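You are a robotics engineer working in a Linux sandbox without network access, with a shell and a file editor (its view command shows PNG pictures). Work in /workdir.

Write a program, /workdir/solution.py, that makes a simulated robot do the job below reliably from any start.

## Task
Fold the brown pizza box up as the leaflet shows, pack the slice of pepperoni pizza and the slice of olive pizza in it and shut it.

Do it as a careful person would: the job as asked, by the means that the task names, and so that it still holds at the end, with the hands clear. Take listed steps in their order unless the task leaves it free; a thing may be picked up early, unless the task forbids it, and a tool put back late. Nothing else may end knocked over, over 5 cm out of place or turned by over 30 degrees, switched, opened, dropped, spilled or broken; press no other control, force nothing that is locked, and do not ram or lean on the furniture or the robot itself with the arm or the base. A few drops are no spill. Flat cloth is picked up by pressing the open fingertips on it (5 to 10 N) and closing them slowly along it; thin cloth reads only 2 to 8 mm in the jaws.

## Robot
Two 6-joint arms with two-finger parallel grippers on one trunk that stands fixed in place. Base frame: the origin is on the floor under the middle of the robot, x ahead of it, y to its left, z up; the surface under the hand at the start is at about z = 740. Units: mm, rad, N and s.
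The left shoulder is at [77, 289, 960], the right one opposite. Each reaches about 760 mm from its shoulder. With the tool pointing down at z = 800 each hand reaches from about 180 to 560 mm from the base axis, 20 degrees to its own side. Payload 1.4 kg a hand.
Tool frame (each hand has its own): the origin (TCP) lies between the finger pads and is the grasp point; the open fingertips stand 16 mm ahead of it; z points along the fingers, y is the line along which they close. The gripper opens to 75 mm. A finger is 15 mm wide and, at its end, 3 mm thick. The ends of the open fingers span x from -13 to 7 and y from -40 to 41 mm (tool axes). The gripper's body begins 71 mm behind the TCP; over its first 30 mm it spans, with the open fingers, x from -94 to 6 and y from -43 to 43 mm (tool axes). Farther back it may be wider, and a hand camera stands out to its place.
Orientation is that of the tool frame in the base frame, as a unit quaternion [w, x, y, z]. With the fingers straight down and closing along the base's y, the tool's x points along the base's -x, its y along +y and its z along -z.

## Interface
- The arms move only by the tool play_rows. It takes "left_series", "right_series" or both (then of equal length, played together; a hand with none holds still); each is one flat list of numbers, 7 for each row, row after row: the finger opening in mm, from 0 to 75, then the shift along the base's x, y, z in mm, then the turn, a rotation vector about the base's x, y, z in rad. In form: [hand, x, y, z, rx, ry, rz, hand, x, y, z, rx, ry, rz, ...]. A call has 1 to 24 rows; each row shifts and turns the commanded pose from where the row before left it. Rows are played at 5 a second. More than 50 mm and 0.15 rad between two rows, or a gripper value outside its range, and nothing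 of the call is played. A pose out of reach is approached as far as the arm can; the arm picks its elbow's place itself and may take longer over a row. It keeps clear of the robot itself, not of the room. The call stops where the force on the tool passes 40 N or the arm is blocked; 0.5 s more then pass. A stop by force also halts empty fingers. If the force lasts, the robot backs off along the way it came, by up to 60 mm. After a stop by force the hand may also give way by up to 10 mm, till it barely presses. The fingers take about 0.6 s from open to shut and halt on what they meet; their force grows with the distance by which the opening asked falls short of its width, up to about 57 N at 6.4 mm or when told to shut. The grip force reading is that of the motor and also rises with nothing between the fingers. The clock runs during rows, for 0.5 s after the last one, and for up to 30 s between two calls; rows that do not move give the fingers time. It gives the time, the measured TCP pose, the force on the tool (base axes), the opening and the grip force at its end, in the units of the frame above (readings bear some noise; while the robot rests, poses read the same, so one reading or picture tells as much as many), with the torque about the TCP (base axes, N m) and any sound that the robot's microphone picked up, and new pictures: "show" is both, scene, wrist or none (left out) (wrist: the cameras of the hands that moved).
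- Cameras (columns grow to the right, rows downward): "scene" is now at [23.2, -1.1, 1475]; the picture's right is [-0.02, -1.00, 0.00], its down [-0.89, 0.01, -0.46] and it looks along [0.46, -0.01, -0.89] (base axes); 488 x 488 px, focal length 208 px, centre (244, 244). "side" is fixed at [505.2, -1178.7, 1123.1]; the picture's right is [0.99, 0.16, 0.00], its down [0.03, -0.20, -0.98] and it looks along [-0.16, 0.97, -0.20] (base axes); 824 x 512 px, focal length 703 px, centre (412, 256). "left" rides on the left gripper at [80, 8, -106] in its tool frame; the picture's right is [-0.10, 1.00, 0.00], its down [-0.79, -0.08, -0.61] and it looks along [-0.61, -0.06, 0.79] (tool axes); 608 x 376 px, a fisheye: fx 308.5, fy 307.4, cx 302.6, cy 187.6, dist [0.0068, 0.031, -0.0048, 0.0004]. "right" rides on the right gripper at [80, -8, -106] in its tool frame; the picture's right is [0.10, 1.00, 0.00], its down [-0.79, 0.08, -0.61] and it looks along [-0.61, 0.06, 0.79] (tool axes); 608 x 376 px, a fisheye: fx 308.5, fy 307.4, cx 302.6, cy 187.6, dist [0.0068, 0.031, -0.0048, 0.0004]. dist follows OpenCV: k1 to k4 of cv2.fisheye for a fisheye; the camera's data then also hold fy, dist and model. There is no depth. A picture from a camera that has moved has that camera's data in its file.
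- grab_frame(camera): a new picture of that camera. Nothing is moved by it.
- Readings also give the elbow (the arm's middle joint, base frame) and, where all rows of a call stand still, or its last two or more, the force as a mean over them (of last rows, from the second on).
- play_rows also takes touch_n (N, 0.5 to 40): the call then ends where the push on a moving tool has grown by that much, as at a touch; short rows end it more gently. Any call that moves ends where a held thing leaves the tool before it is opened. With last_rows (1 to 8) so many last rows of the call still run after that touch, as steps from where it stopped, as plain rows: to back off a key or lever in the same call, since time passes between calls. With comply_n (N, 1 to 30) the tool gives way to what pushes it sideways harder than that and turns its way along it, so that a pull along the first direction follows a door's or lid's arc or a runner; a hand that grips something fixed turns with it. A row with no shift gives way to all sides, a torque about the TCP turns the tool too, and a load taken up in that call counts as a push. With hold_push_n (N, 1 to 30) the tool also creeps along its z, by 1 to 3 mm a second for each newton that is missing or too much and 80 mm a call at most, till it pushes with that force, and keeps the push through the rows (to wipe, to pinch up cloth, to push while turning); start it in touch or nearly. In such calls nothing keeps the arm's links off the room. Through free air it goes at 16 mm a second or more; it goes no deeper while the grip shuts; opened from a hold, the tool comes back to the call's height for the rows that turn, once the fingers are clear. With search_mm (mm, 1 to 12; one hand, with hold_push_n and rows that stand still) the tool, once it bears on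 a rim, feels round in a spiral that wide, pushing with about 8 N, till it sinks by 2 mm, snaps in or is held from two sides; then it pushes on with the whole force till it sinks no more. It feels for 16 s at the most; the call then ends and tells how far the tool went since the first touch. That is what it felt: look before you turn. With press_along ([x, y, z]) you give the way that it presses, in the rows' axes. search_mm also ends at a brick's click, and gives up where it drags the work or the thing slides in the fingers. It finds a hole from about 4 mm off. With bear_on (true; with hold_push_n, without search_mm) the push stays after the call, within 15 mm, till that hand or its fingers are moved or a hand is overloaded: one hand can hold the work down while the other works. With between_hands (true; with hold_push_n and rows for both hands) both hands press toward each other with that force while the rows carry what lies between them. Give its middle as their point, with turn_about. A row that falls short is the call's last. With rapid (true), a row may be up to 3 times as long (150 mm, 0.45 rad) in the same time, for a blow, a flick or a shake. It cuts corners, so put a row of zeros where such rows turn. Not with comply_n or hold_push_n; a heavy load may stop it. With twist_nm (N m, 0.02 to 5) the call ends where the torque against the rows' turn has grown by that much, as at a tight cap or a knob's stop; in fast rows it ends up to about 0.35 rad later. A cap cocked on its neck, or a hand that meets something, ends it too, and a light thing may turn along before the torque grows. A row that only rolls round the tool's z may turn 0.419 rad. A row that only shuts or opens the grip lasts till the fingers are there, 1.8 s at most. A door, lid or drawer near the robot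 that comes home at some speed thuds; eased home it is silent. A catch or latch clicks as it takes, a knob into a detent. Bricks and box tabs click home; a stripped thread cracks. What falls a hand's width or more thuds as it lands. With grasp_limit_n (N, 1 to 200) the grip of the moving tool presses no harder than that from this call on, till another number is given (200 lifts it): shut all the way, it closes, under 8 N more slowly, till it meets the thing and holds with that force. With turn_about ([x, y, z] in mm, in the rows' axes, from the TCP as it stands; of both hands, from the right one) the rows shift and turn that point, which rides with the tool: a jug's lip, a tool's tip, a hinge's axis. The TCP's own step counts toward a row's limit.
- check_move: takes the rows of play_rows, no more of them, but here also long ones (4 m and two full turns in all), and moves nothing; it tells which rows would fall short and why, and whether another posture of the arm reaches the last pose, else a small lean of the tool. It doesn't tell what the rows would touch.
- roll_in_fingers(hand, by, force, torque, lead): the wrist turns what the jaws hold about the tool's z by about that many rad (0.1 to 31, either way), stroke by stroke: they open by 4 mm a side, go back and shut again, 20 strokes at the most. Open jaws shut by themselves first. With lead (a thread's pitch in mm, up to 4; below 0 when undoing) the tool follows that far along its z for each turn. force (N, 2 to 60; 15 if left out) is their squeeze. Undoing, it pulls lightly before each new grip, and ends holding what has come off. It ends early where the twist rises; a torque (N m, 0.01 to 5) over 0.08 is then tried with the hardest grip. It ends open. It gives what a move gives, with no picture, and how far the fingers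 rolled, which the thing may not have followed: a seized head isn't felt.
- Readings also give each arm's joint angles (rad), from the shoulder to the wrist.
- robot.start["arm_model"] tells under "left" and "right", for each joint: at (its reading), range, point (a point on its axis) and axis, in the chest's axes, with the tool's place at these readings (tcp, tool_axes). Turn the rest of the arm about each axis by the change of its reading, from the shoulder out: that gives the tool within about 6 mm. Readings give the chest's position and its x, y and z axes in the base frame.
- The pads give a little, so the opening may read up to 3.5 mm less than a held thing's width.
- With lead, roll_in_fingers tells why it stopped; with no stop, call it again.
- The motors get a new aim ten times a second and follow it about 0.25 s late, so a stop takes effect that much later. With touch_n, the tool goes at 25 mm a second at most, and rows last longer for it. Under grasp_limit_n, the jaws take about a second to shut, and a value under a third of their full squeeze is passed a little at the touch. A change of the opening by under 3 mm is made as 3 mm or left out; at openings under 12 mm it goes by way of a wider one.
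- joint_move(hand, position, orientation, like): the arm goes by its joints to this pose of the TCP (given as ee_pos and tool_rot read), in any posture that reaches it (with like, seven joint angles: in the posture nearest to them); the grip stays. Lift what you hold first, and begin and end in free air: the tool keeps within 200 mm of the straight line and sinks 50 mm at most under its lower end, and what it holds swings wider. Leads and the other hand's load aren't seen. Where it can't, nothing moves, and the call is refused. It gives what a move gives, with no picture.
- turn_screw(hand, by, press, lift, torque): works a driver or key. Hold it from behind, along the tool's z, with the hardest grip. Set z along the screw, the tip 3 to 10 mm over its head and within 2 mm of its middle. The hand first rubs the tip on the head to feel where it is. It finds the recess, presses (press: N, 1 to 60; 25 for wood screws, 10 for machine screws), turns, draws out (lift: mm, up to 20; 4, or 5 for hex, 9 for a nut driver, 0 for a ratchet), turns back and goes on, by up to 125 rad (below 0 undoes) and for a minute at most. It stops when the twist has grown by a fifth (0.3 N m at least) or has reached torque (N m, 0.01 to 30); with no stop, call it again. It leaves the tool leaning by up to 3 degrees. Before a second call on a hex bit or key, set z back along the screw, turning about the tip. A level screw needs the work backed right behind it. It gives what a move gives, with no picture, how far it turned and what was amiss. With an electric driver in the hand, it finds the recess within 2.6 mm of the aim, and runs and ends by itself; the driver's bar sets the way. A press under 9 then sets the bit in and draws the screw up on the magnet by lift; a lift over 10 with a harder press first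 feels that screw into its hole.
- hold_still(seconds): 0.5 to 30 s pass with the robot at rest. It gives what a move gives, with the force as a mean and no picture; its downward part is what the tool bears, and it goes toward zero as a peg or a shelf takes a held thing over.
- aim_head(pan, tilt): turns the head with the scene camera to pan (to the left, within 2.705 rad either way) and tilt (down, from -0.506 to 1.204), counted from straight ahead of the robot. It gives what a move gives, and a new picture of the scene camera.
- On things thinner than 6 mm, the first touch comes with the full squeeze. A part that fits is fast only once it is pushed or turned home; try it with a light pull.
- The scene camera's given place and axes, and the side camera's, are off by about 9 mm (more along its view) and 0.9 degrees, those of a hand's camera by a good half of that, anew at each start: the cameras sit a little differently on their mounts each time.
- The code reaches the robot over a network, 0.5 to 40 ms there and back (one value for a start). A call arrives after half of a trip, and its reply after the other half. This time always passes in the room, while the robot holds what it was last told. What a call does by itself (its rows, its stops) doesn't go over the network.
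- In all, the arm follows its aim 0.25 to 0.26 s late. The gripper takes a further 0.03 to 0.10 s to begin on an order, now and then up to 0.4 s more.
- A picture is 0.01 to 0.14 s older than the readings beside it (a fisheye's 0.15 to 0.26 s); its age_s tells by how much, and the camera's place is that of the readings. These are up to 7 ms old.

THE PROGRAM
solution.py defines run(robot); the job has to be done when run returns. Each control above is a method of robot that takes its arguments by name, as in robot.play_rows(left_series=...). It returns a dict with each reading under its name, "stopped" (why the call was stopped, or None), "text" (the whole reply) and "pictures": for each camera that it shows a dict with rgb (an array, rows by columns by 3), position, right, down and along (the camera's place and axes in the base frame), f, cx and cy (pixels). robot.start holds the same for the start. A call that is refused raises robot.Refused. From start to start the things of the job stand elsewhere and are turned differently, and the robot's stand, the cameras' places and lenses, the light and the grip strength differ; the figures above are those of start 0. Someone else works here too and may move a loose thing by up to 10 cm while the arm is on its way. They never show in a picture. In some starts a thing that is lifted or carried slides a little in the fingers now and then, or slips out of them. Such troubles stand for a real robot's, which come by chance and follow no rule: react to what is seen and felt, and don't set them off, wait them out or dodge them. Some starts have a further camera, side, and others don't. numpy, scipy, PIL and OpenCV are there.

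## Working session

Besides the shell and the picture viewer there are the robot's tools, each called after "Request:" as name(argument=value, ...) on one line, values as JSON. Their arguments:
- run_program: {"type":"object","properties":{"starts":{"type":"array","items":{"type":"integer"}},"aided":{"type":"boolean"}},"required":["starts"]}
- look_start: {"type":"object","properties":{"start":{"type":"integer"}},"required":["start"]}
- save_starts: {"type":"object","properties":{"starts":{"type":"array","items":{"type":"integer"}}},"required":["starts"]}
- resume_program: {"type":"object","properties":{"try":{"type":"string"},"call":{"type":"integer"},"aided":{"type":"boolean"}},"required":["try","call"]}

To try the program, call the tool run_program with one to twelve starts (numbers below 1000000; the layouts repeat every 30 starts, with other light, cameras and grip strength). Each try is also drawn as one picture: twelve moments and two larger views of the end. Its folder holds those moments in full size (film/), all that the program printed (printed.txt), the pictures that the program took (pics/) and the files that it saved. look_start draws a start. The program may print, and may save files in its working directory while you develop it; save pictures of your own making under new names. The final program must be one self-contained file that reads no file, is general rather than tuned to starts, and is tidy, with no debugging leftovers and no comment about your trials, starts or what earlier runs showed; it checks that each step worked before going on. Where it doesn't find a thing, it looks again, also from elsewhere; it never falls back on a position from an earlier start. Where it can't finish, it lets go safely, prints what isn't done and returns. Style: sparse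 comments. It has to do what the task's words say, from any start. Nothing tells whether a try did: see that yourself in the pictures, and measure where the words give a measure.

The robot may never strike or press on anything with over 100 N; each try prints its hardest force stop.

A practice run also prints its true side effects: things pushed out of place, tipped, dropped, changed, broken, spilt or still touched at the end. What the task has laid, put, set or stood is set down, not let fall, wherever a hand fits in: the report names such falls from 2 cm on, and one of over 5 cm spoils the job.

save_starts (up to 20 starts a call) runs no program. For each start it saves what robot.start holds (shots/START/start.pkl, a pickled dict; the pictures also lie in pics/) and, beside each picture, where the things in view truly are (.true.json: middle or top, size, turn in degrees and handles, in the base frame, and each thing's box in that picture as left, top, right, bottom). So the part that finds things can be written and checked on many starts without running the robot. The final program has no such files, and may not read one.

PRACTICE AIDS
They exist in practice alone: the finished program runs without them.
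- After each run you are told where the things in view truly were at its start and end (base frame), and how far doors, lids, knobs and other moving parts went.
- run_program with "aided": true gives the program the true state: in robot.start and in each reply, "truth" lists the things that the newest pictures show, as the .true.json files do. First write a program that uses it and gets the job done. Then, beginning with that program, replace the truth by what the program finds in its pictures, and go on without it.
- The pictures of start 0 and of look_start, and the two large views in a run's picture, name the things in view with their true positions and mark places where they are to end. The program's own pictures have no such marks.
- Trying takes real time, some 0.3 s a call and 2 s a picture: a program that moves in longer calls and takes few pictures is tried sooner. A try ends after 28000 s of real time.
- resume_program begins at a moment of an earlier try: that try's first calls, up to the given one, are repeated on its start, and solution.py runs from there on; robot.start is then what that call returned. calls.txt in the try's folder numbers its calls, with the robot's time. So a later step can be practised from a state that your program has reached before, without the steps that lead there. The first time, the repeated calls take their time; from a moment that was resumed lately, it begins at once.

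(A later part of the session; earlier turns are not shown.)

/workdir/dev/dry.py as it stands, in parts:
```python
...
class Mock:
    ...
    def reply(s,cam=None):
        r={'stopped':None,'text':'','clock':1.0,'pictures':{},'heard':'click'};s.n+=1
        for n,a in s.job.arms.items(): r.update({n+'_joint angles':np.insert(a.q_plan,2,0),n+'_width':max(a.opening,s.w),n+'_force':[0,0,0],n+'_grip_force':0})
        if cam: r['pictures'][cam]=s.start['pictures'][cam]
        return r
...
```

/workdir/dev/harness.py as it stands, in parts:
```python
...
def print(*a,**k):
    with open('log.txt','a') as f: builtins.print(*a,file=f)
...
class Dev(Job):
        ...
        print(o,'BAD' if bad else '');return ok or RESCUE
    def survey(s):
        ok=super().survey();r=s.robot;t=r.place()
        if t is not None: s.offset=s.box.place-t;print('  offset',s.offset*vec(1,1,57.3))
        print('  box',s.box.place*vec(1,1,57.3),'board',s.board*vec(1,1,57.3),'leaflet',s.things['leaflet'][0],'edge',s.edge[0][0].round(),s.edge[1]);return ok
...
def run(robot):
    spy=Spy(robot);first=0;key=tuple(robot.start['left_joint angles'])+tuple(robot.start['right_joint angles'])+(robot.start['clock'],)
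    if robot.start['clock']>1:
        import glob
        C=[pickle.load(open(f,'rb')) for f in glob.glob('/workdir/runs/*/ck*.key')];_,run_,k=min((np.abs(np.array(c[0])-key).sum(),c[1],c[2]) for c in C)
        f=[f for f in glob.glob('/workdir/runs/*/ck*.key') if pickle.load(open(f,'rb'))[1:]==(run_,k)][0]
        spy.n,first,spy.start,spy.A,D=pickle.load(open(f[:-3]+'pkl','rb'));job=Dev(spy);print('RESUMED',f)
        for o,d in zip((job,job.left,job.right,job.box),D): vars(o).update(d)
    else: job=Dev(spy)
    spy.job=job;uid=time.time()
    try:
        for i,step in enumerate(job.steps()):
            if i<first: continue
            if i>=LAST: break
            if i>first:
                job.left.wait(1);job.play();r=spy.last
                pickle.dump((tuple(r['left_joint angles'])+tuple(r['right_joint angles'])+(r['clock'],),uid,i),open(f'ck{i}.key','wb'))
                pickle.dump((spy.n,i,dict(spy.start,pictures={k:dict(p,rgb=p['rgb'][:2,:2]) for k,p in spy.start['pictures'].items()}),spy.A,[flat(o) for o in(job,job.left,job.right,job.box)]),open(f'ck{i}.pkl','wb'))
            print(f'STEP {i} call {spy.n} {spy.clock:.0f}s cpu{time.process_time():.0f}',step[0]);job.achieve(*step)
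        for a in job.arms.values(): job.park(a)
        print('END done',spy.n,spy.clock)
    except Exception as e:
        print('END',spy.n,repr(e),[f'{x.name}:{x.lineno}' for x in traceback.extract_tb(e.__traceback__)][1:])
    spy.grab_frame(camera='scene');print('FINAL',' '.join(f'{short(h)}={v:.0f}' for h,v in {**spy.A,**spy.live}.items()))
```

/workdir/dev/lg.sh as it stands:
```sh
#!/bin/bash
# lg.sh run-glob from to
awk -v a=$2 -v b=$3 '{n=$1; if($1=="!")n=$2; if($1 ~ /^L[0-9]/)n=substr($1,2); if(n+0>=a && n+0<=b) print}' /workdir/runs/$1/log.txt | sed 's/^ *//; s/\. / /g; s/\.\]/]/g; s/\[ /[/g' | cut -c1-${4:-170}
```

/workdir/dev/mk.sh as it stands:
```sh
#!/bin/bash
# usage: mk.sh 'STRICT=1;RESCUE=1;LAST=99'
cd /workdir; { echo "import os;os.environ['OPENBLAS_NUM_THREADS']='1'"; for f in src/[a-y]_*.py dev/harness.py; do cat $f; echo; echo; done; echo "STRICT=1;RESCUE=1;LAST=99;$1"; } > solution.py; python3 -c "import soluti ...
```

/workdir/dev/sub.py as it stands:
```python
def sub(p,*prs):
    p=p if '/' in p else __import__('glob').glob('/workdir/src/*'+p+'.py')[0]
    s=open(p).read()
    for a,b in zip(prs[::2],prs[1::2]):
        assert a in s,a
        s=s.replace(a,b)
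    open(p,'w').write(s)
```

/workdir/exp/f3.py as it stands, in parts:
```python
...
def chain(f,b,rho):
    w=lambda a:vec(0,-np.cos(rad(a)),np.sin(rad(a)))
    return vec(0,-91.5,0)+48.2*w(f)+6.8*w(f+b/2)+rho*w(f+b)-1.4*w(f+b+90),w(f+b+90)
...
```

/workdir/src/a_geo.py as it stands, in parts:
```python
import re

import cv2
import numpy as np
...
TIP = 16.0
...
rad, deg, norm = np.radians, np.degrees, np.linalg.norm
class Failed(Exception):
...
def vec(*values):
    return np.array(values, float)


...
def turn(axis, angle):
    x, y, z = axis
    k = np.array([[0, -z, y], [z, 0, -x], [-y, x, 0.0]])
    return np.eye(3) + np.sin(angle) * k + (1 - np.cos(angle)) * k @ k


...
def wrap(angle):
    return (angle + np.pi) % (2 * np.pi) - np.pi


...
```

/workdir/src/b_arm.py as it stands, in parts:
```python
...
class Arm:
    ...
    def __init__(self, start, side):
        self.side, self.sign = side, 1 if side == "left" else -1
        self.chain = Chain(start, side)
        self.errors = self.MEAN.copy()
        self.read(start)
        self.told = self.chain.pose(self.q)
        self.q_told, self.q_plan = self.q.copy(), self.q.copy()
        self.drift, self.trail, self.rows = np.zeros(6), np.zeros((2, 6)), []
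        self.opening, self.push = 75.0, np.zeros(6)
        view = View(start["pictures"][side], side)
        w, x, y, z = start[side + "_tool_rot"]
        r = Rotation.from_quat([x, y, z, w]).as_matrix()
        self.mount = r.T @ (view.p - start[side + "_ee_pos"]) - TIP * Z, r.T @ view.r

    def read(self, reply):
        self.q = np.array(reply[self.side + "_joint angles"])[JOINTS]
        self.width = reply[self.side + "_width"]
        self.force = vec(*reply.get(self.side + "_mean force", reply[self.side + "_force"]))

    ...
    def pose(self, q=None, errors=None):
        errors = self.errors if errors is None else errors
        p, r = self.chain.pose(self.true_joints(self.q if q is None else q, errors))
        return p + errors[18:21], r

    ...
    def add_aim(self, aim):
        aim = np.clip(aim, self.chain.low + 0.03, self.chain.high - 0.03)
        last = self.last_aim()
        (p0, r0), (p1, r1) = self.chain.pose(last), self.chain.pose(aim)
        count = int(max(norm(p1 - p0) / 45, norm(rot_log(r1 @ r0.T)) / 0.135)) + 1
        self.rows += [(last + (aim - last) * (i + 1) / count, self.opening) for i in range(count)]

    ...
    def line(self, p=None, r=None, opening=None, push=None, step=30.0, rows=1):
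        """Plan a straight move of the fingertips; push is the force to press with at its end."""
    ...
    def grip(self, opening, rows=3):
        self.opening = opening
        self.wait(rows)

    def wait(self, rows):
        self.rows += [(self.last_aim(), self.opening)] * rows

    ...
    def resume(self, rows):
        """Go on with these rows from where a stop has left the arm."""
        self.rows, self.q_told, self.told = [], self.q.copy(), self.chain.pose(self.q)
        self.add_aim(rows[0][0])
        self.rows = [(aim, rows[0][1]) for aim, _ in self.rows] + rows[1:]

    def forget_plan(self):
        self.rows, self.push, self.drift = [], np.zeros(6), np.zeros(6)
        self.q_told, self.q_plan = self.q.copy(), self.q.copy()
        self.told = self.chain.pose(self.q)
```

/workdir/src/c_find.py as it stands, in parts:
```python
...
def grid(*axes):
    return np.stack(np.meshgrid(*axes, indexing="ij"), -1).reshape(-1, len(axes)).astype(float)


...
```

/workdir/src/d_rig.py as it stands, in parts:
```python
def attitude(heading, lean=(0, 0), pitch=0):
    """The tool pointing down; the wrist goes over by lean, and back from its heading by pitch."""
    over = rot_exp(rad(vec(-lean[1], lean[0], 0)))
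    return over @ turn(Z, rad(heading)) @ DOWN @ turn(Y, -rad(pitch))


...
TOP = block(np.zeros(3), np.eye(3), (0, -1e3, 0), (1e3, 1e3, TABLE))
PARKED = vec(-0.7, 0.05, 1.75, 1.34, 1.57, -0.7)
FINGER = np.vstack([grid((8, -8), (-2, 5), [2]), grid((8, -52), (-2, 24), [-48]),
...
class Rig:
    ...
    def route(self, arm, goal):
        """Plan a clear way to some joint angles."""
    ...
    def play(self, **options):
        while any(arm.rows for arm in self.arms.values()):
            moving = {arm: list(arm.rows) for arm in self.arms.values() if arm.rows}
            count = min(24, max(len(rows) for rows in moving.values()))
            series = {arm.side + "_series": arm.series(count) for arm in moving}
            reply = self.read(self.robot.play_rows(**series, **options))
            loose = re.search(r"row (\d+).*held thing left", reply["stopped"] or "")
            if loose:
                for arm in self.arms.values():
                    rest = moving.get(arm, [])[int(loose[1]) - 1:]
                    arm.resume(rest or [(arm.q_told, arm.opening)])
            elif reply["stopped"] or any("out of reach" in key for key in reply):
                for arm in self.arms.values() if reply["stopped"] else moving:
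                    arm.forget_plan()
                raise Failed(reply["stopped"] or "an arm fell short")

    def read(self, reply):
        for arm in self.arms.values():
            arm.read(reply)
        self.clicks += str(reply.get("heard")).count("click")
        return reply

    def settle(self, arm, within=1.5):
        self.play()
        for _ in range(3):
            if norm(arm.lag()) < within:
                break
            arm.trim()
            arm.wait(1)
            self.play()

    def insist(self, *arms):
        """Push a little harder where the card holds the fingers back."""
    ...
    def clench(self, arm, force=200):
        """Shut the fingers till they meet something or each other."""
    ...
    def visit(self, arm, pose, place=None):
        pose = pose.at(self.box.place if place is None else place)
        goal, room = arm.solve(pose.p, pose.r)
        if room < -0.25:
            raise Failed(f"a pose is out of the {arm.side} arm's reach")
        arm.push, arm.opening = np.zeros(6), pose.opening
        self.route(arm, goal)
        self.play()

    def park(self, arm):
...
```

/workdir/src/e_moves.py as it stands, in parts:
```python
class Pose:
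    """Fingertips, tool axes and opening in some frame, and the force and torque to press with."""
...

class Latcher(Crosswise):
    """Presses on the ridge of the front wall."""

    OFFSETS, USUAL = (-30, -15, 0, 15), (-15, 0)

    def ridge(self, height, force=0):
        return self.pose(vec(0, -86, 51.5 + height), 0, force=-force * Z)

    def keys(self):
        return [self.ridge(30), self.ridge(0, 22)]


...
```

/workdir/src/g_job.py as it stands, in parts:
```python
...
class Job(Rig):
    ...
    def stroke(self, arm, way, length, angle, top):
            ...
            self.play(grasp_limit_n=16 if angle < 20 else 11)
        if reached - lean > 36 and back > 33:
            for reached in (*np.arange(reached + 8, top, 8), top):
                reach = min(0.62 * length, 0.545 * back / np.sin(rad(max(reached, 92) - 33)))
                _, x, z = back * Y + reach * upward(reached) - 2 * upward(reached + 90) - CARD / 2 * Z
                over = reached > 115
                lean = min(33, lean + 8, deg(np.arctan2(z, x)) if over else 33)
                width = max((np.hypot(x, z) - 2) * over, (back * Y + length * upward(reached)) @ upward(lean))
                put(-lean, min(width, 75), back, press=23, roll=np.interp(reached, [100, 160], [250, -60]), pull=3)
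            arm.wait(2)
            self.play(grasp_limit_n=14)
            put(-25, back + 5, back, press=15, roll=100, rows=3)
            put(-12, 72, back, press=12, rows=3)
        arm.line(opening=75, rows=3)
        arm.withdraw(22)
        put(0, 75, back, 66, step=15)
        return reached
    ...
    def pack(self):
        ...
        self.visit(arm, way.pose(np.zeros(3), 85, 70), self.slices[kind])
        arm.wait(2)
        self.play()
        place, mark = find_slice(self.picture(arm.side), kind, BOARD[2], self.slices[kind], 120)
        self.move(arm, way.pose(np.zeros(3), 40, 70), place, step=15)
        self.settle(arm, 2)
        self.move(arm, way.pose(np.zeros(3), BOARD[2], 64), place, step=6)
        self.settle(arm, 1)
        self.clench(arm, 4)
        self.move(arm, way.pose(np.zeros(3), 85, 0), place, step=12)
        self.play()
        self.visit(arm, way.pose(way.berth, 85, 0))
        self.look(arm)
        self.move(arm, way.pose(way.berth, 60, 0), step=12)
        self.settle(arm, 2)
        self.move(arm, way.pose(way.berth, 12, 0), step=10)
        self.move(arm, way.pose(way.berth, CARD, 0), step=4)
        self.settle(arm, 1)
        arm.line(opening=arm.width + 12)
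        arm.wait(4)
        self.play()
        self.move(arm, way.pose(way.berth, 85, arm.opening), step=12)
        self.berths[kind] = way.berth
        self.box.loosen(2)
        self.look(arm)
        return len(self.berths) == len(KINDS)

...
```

```bash
cd /workdir; dev/lg.sh 063_start22 324 354 150;  grep -v '^    ' runs/063*/log.txt | tail -n +14 | cut -c1-150; dev/lg.sh 063_start22 420 432 150
```

```text
324 roll_front:1772 l[83 29 4] lag[3.3 0.9 -0.2] w2.4 g31.4 F[-1 2 24] r[-22 -80 48] lag[-1.5 6.6 7.3] w45.6 g2.0 F[1 -1 4] |  376 57 741 -7.0 0
L325 r ok e[-0.7  1.9  0.2] fe+=90+17 
326 roll_front:1776 r[-22 -70 28] lag[-0.1 -11.7 -16.5] w46.3 g2.2 F[-3 -6 6] | top=84 inner=32 fe+=95 s-=89 376 57 741 -7.0 0
! 327 stopped in row 8 (right hand): the held thing left the tool; the commanded pose is now the measured one
327 roll_front:1776 r[-20 -75 22] lag[-1.8 -6 -10.4] w34.8 g3.3 F[0 1 4] | top=98 inner=39 fe+=93 fe-=93 376 57 741 -7.0 0
328 roll_front:1776 l[81 28 3] lag[4.1 0.5 1.2] w2.4 g25.7 F[-2 2 25] r[-21 -80 18] lag[-1.2 -1.1 -6.2] w24.0 g10.0 F[0 -6 6] | inner=58 376 57 741 -7
329 roll_front:1782 r[-21 -89 18] lag[-0.7 0.9 -2.9] w9.4 g51.2 F[4 5 2] | top=70 inner=110 fe+=90 fe-=90 376 57 741 -7.0 0
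330 roll_front:1789 r[-21 -89 18] lag[-0.8 0.7 -2.9] w9.1 g18.4 F[-1 -1 8] | top=74 inner=106 376 57 741 -7.0 0
331 roll_front:1789 r[-21 -89 18] lag[-1 0.5 -2.8] w9.1 g11.4 F[-1 -2 8] |  376 57 741 -7.0 0
332 roll_front:1789 r[-21 -89 18] lag[-1.1 0.8 -2.4] w9.4 g6.1 F[-0 -1 7] | front=90 top=79 inner=102 376 57 741 -7.0 0
333 roll_front:1789 r[-21 -89 18] lag[-1.1 0.8 -2.4] w9.4 g6.5 F[-0 -1 7] |  376 57 741 -7.0 0
! 334 heard click, click
334 roll_front:1789 r[-21 -89 18] lag[-1.1 0.8 -2.4] w9.4 g4.9 F[-0 -1 6] |  376 57 741 -7.0 0
335 roll_front:1791 r[-39 -91 74] lag[1 1.3 1.9] w35.0 g0.0 F[1 -1 -1] | inner=99 376 57 741 -7.0 0
336 park:965 r[-78 -557 229] lag[2.4 -2 1.8] w35.0 g0.1 F[-1 0 -1] |  376 57 741 -7.0 0
337 roll_front:1794 l[77 73 50] lag[6.6 -2.5 3.7] w35.5 g0.0 F[-1 1 -0] |  373 58 741 -7.0 0
338 inspect:1538 l[-5 -39 125] lag[5.6 0.8 4.7] w74.9 g0.0 F[-0 1 -1] |  373 58 741 -7.0 0
339 inspect:1538 l[-4 -35 126] lag[5.1 -3.7 3.7] w74.9 g0.1 F[-0 0 -1] |  373 58 741 -7.0 0
L340 l ok e[-1.6  1.8  0.2] front=90+1 top=80+10 inner=99-9 
341 run:2130 l[-0 -35 126] lag[5.1 -3.7 3.7] w74.9 g0.0 F[0 0 -1] |  373 58 741 -7.0 0
342 latch:1805 l[-22 -82 85] lag[5.5 -5.6 2.6] w74.9 g0.0 F[-2 1 -1] |  373 58 741 -7.0 0
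343 latch:1806 l[-22 -83 85] lag[5.2 -4.4 2.6] w74.9 g0.1 F[-2 1 0] |  373 58 741 -7.0 0
L344 l ok e[-1.7  0.6  0.3] 
345 clench:944 l[-19 -82 85] lag[2.7 -3.6 3.2] w0.0 g38.6 F[-2 1 -0] |  373 58 741 -7.0 0
346 latch:1809 l[-22 -78 61] lag[6.8 -8.2 5.6] w0.0 g39.1 F[-0 0 -1] |  373 58 741 -7.0 0
347 latch:1809 l[-22 -81 60] lag[8.7 -3.4 6.1] w0.0 g38.6 F[-1 1 -0] |  373 58 741 -7.0 0
348 latch:1809 l[-21 -82 59] lag[8 -3.2 7 ] w0.0 g39.1 F[-2 2 1] |  373 58 741 -7.0 0
349 latch:1809 l[-21 -82 59] lag[7.7 -2.9 7.4] w0.0 g39.2 F[-3 2 1] |  373 58 741 -7.0 0
350 latch:1813 l[-26 -69 2] lag[10.5 -17.4 49.1] w0.0 g38.8 F[-1 1 9] |  372 55 742 -7.0 0
351 latch:1815 l[-14 -82 90] lag[-1.3 -3.8 1.5] w0.0 g39.3 F[0 -0 -0] |  372 55 742 -7.0 0
352 run:2130 l[-16 -81 90] lag[1 -5.5 1.1] w0.0 g39.2 F[0 -0 -1] |  372 55 742 -7.0 0
353 crease:1634 l[54 241 70] lag[5.8 -4.9 3.2] w74.6 g0.1 F[1 -1 0] |  372 55 742 -7.0 0
354 crease:1636 l[54 241 70] lag[5.8 -4.9 3.2] w74.6 g0.0 F[1 0 0] |  372 55 742 -7.0 0
  L344 l ok e[-1.7  0.6  0.3] 
STEP 9 call 352 838s cpu4 raise a wing of the lid
  plan [380.7  55.4  -7.6] l:Creaserpit0.0,hea-90.0,cos0.0 0s
  L355 l ok e[-2.2  1.9  0.5] w+=1-1 
  L363 l ok e[-1.7  1.5  0.6] w+=18-3 
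  L373 l NO e[23.1 -0.9  0. ] w+=33+62 BAD
  L383 l ok e[-3.4  0.6  0.2] w+=92+3 
STEP 10 call 384 937s cpu5 raise a wing of the lid
  carry l ('side', 1) [352.3  50.6  -4.9] [353.1  50.9 -11.6]
  L387 l ok e[-2.   0.6  0.4] 
  L400 l ok e[-2.3  1.5 -0. ] 
  plan [350.7  47.3 -11.3] l:Creaserpit0.0,hea90.0,cos0.0 1s
  L404 l ok e[-2.3  2.4  0.1] w-=0-0 
  L412 l ok e[-2.9  2.4  0.1] w-=20-1 
  L421 l ok e[-3.9  2.1 -0.1] w-=36-1 
! 430 stopped in row 2 (left hand): the force on the tool passed its limit at 44 N (the readings are from after the 
END 430 Abort('stop') ['achieve:2005', 'crease:1636', 'look:1513', 'play:901', 'g:2077']
FINAL s+=90 fe+=90 be+=88 s-=89 fe-=90 be-=89 front=90 top=80 inner=99 back=-0 lid=0 w+=92 w-=157 flap=0
420 crease:1636 l[-64 241 72] lag[3.2 -2.6 1.5] w74.9 g0.0 F[-2 -0 -0] | w-=36 345 48 742 -12.0 0
L421 l ok e[-3.9  2.1 -0.1] w-=36-1 
422 stroke:1656 l[-87 240 9] lag[4.9 -2 4.8] w74.9 g0.0 F[0 0 1] |  345 48 742 -12.0 0
423 stroke:1656 l[-83 243 11] lag[0.6 -3.8 2.3] w74.9 g0.0 F[0 -0 -2] |  345 48 742 -12.0 0
424 stroke:1656 l[-83 243 12] lag[0.6 -3.8 1.4] w74.9 g0.0 F[0 -0 -1] |  345 48 742 -12.0 0
425 stroke:1656 l[-83 243 12] lag[0.6 -3.8 1.4] w74.9 g0.0 F[0 0 -1] |  345 48 742 -12.0 0
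426 stroke:1668 l[-90 240 -2] lag[10.1 -1.7 2.9] w71.3 g0.1 F[-4 1 28] |  345 48 742 -12.0 0
427 stroke:1678 l[-67 241 8] lag[3.2 -3.2 2.2] w40.3 g0.1 F[-4 0 25] | w-=96 345 48 742 -12.0 0
428 stroke:1678 l[-66 241 8] lag[1.9 -3 2.9] w36.5 g0.1 F[-4 1 25] | w-=102 345 48 742 -12.0 0
429 stroke:1688 l[-60 242 10] lag[9.4 -3.6 -8.8] w17.3 g15.3 F[-2 1 31] | w-=139 345 48 742 -12.0 0
! 430 stopped in row 2 (left hand): the force on the tool passed its limit at 44 N (the readings are from after the 
430 crease:1636 l[-55 242 6] lag[-5.4 -4.4 67.4] w28.6 g0.9 F[0 2 6] | w-=157 345 48 742 -12.0 0
```

```bash
cd /workdir && export OMP_NUM_THREADS=1 && grep -n -A8 "joint_move" exp/*.py old/src1/*.py | head -14; python3 - <<'E'
import sys;sys.path.insert(0,'dev')
from sub import sub
sub('rig','''            loose = re.search(r"row (\\d+).*held thing left", reply["stopped"] or "")
            if loose:
                for arm in self.arms.values():
                    rest = moving.get(arm, [])[int(loose[1]) - 1:]
                    arm.resume(rest or [(arm.q_told, arm.opening)])
            elif reply["stopped"] or any("out of reach" in key for key in reply):
                for arm in self.arms.values() if reply["stopped"] else moving:
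                    arm.forget_plan()
                raise Failed(reply["stopped"] or "an arm fell short")
''','''            if reply["stopped"] or any("out of reach" in key for key in reply):
                loose = re.search(r"row (\\d+).*held thing left", reply["stopped"] or "")
                if not loose or any(arm.load for arm in moving):
                    for arm in self.arms.values():
                        self.take_up(arm)
                        arm.forget_plan()
                    raise Failed(reply["stopped"] or "an arm fell short")
                for arm in self.arms.values():
                    rest = moving.get(arm, [])[int(loose[1]) - 1:] or [(arm.q_told, arm.opening)]
                    self.take_up(arm)
                    arm.resume(rest)

    def take_up(self, arm):
        """After a stop, tell the arm the pose that it has, so that its aim is known again."""
        arm.q_told = np.clip(arm.q, arm.chain.low + 0.03, arm.chain.high - 0.03)
        p, r = arm.told = arm.chain.pose(arm.q_told)
        with suppress(self.robot.Refused):
            self.read(self.robot.joint_move(
                hand=arm.side, position=(p - TIP * r[:, 2]).tolist(), like=np.insert(arm.q, 2, 0).tolist(),
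                orientation=np.roll(Rotation.from_matrix(r).as_quat(), 1).tolist()))
''','''        self.route(arm, goal)
        self.play()
''','''        self.play()
        self.route(arm, goal)
        self.play(grasp_limit_n=SOFT if arm.load else 200)
''','''PARKED =''','''SOFT = 4
PARKED =''')
sub('geo','import re\n','import re\nfrom contextlib import suppress\n')
sub('arm','''        self.rows, self.q_told, self.told = [], self.q.copy(), self.chain.pose(self.q)
        self.add_aim(rows[0][0])
        self.rows = [(aim, rows[0][1]) for aim, _ in self.rows] + rows[1:]
''','''        aim, opening = rows[0]
        self.rows = [(q, opening) for q in np.linspace(self.q_told, aim, 9)[1:]] + rows[1:]
''','''        self.q_told, self.q_plan = self.q.copy(), self.q.copy()
        self.told = self.chain.pose(self.q)
''','''        self.q_plan = self.q_told.copy()
''','''        self.opening, self.push = 75.0, np.zeros(6)''','''        self.opening, self.push, self.load = 75.0, np.zeros(6), None''')
sub('moves','''class Latcher(Crosswise):
    """Presses on the ridge of the front wall."""

    OFFSETS, USUAL = (-30, -15, 0, 15), (-15, 0)

    def ridge(self, height, force=0):
        return self.pose(vec(0, -86, 51.5 + height), 0, force=-force * Z)
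''','''class Latcher:
    """The shut fingertips lie across the ridge of the front wall and press on it."""

    def __init__(self, along, heading, lean):
        self.along, self.r = along, attitude(heading, (-lean, 0))
        self.cost = abs(along) / 15 + abs(heading % 180 - 90) / 15 + lean / 5

    @classmethod
    def ways(cls):
        return [cls(*way) for way in grid((-30, 0, 30), (50, 90, 130, 230, 270, 310), (0, 12, 24))]

    def ridge(self, height, force=0):
        return Pose(vec(self.along, -86.5, 51.5 + height), self.r, force=-force * Z)
''')
sub('job','''back, press=23, roll=np.interp(reached, [100, 160], [250, -60]), pull=3)''','''back, press=np.interp(reached, [130, 170], [23, 18]),
                    roll=np.interp(reached, [100, 160], [250, -60]), pull=3)''',
'''        self.clench(arm, 4)
''','''        self.clench(arm, SOFT)
        arm.load = kind
''','''        arm.line(opening=arm.width + 12)
        arm.wait(4)
        self.play()
''','''        arm.load = None
        arm.grip(arm.width + 12)
        self.play()
''')
sub('dev/harness.py','''    def survey(s):
''','''    def true_slice(s,kind):
        t=s.robot.T.get(f'slice of {kind} pizza')
        if t is None or s.offset is None: return None
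        p=vec(*t['centre'][:2],0)-vec(*s.origin[:2],0);return vec(*(turn(Z,s.offset[2])@p)[:2]+s.origin[:2]+s.offset[:2],rad(t['yaw'])+s.offset[2])
    def survey(s):
''','''s.offset=s.box.place-t;''','''s.origin=t;s.offset=s.box.place-t;''','''    spy.job=job;uid''','''    real=find_slice
    def spied(view,kind,floor,*a):
        p,m=real(view,kind,floor,*a);t=job.true_slice(kind);e=None if t is None else vec(*(p-t)[:2],deg(wrap(p[2]-t[2])));print(f'  S{spy.n}',kind,p*vec(1,1,57.3),f'{m:.2f}',e)
        return (t,1) if RESCUE and t is not None and np.abs(e).max()>14 else (p,m)
    globals()['find_slice']=spied
    spy.job=job;uid''')
E
dev/mk.sh 'STRICT=0'; python3 dev/dry.py 22
```

```text
22 ok 415 3520 [1, 3, 4, 6] 31
```

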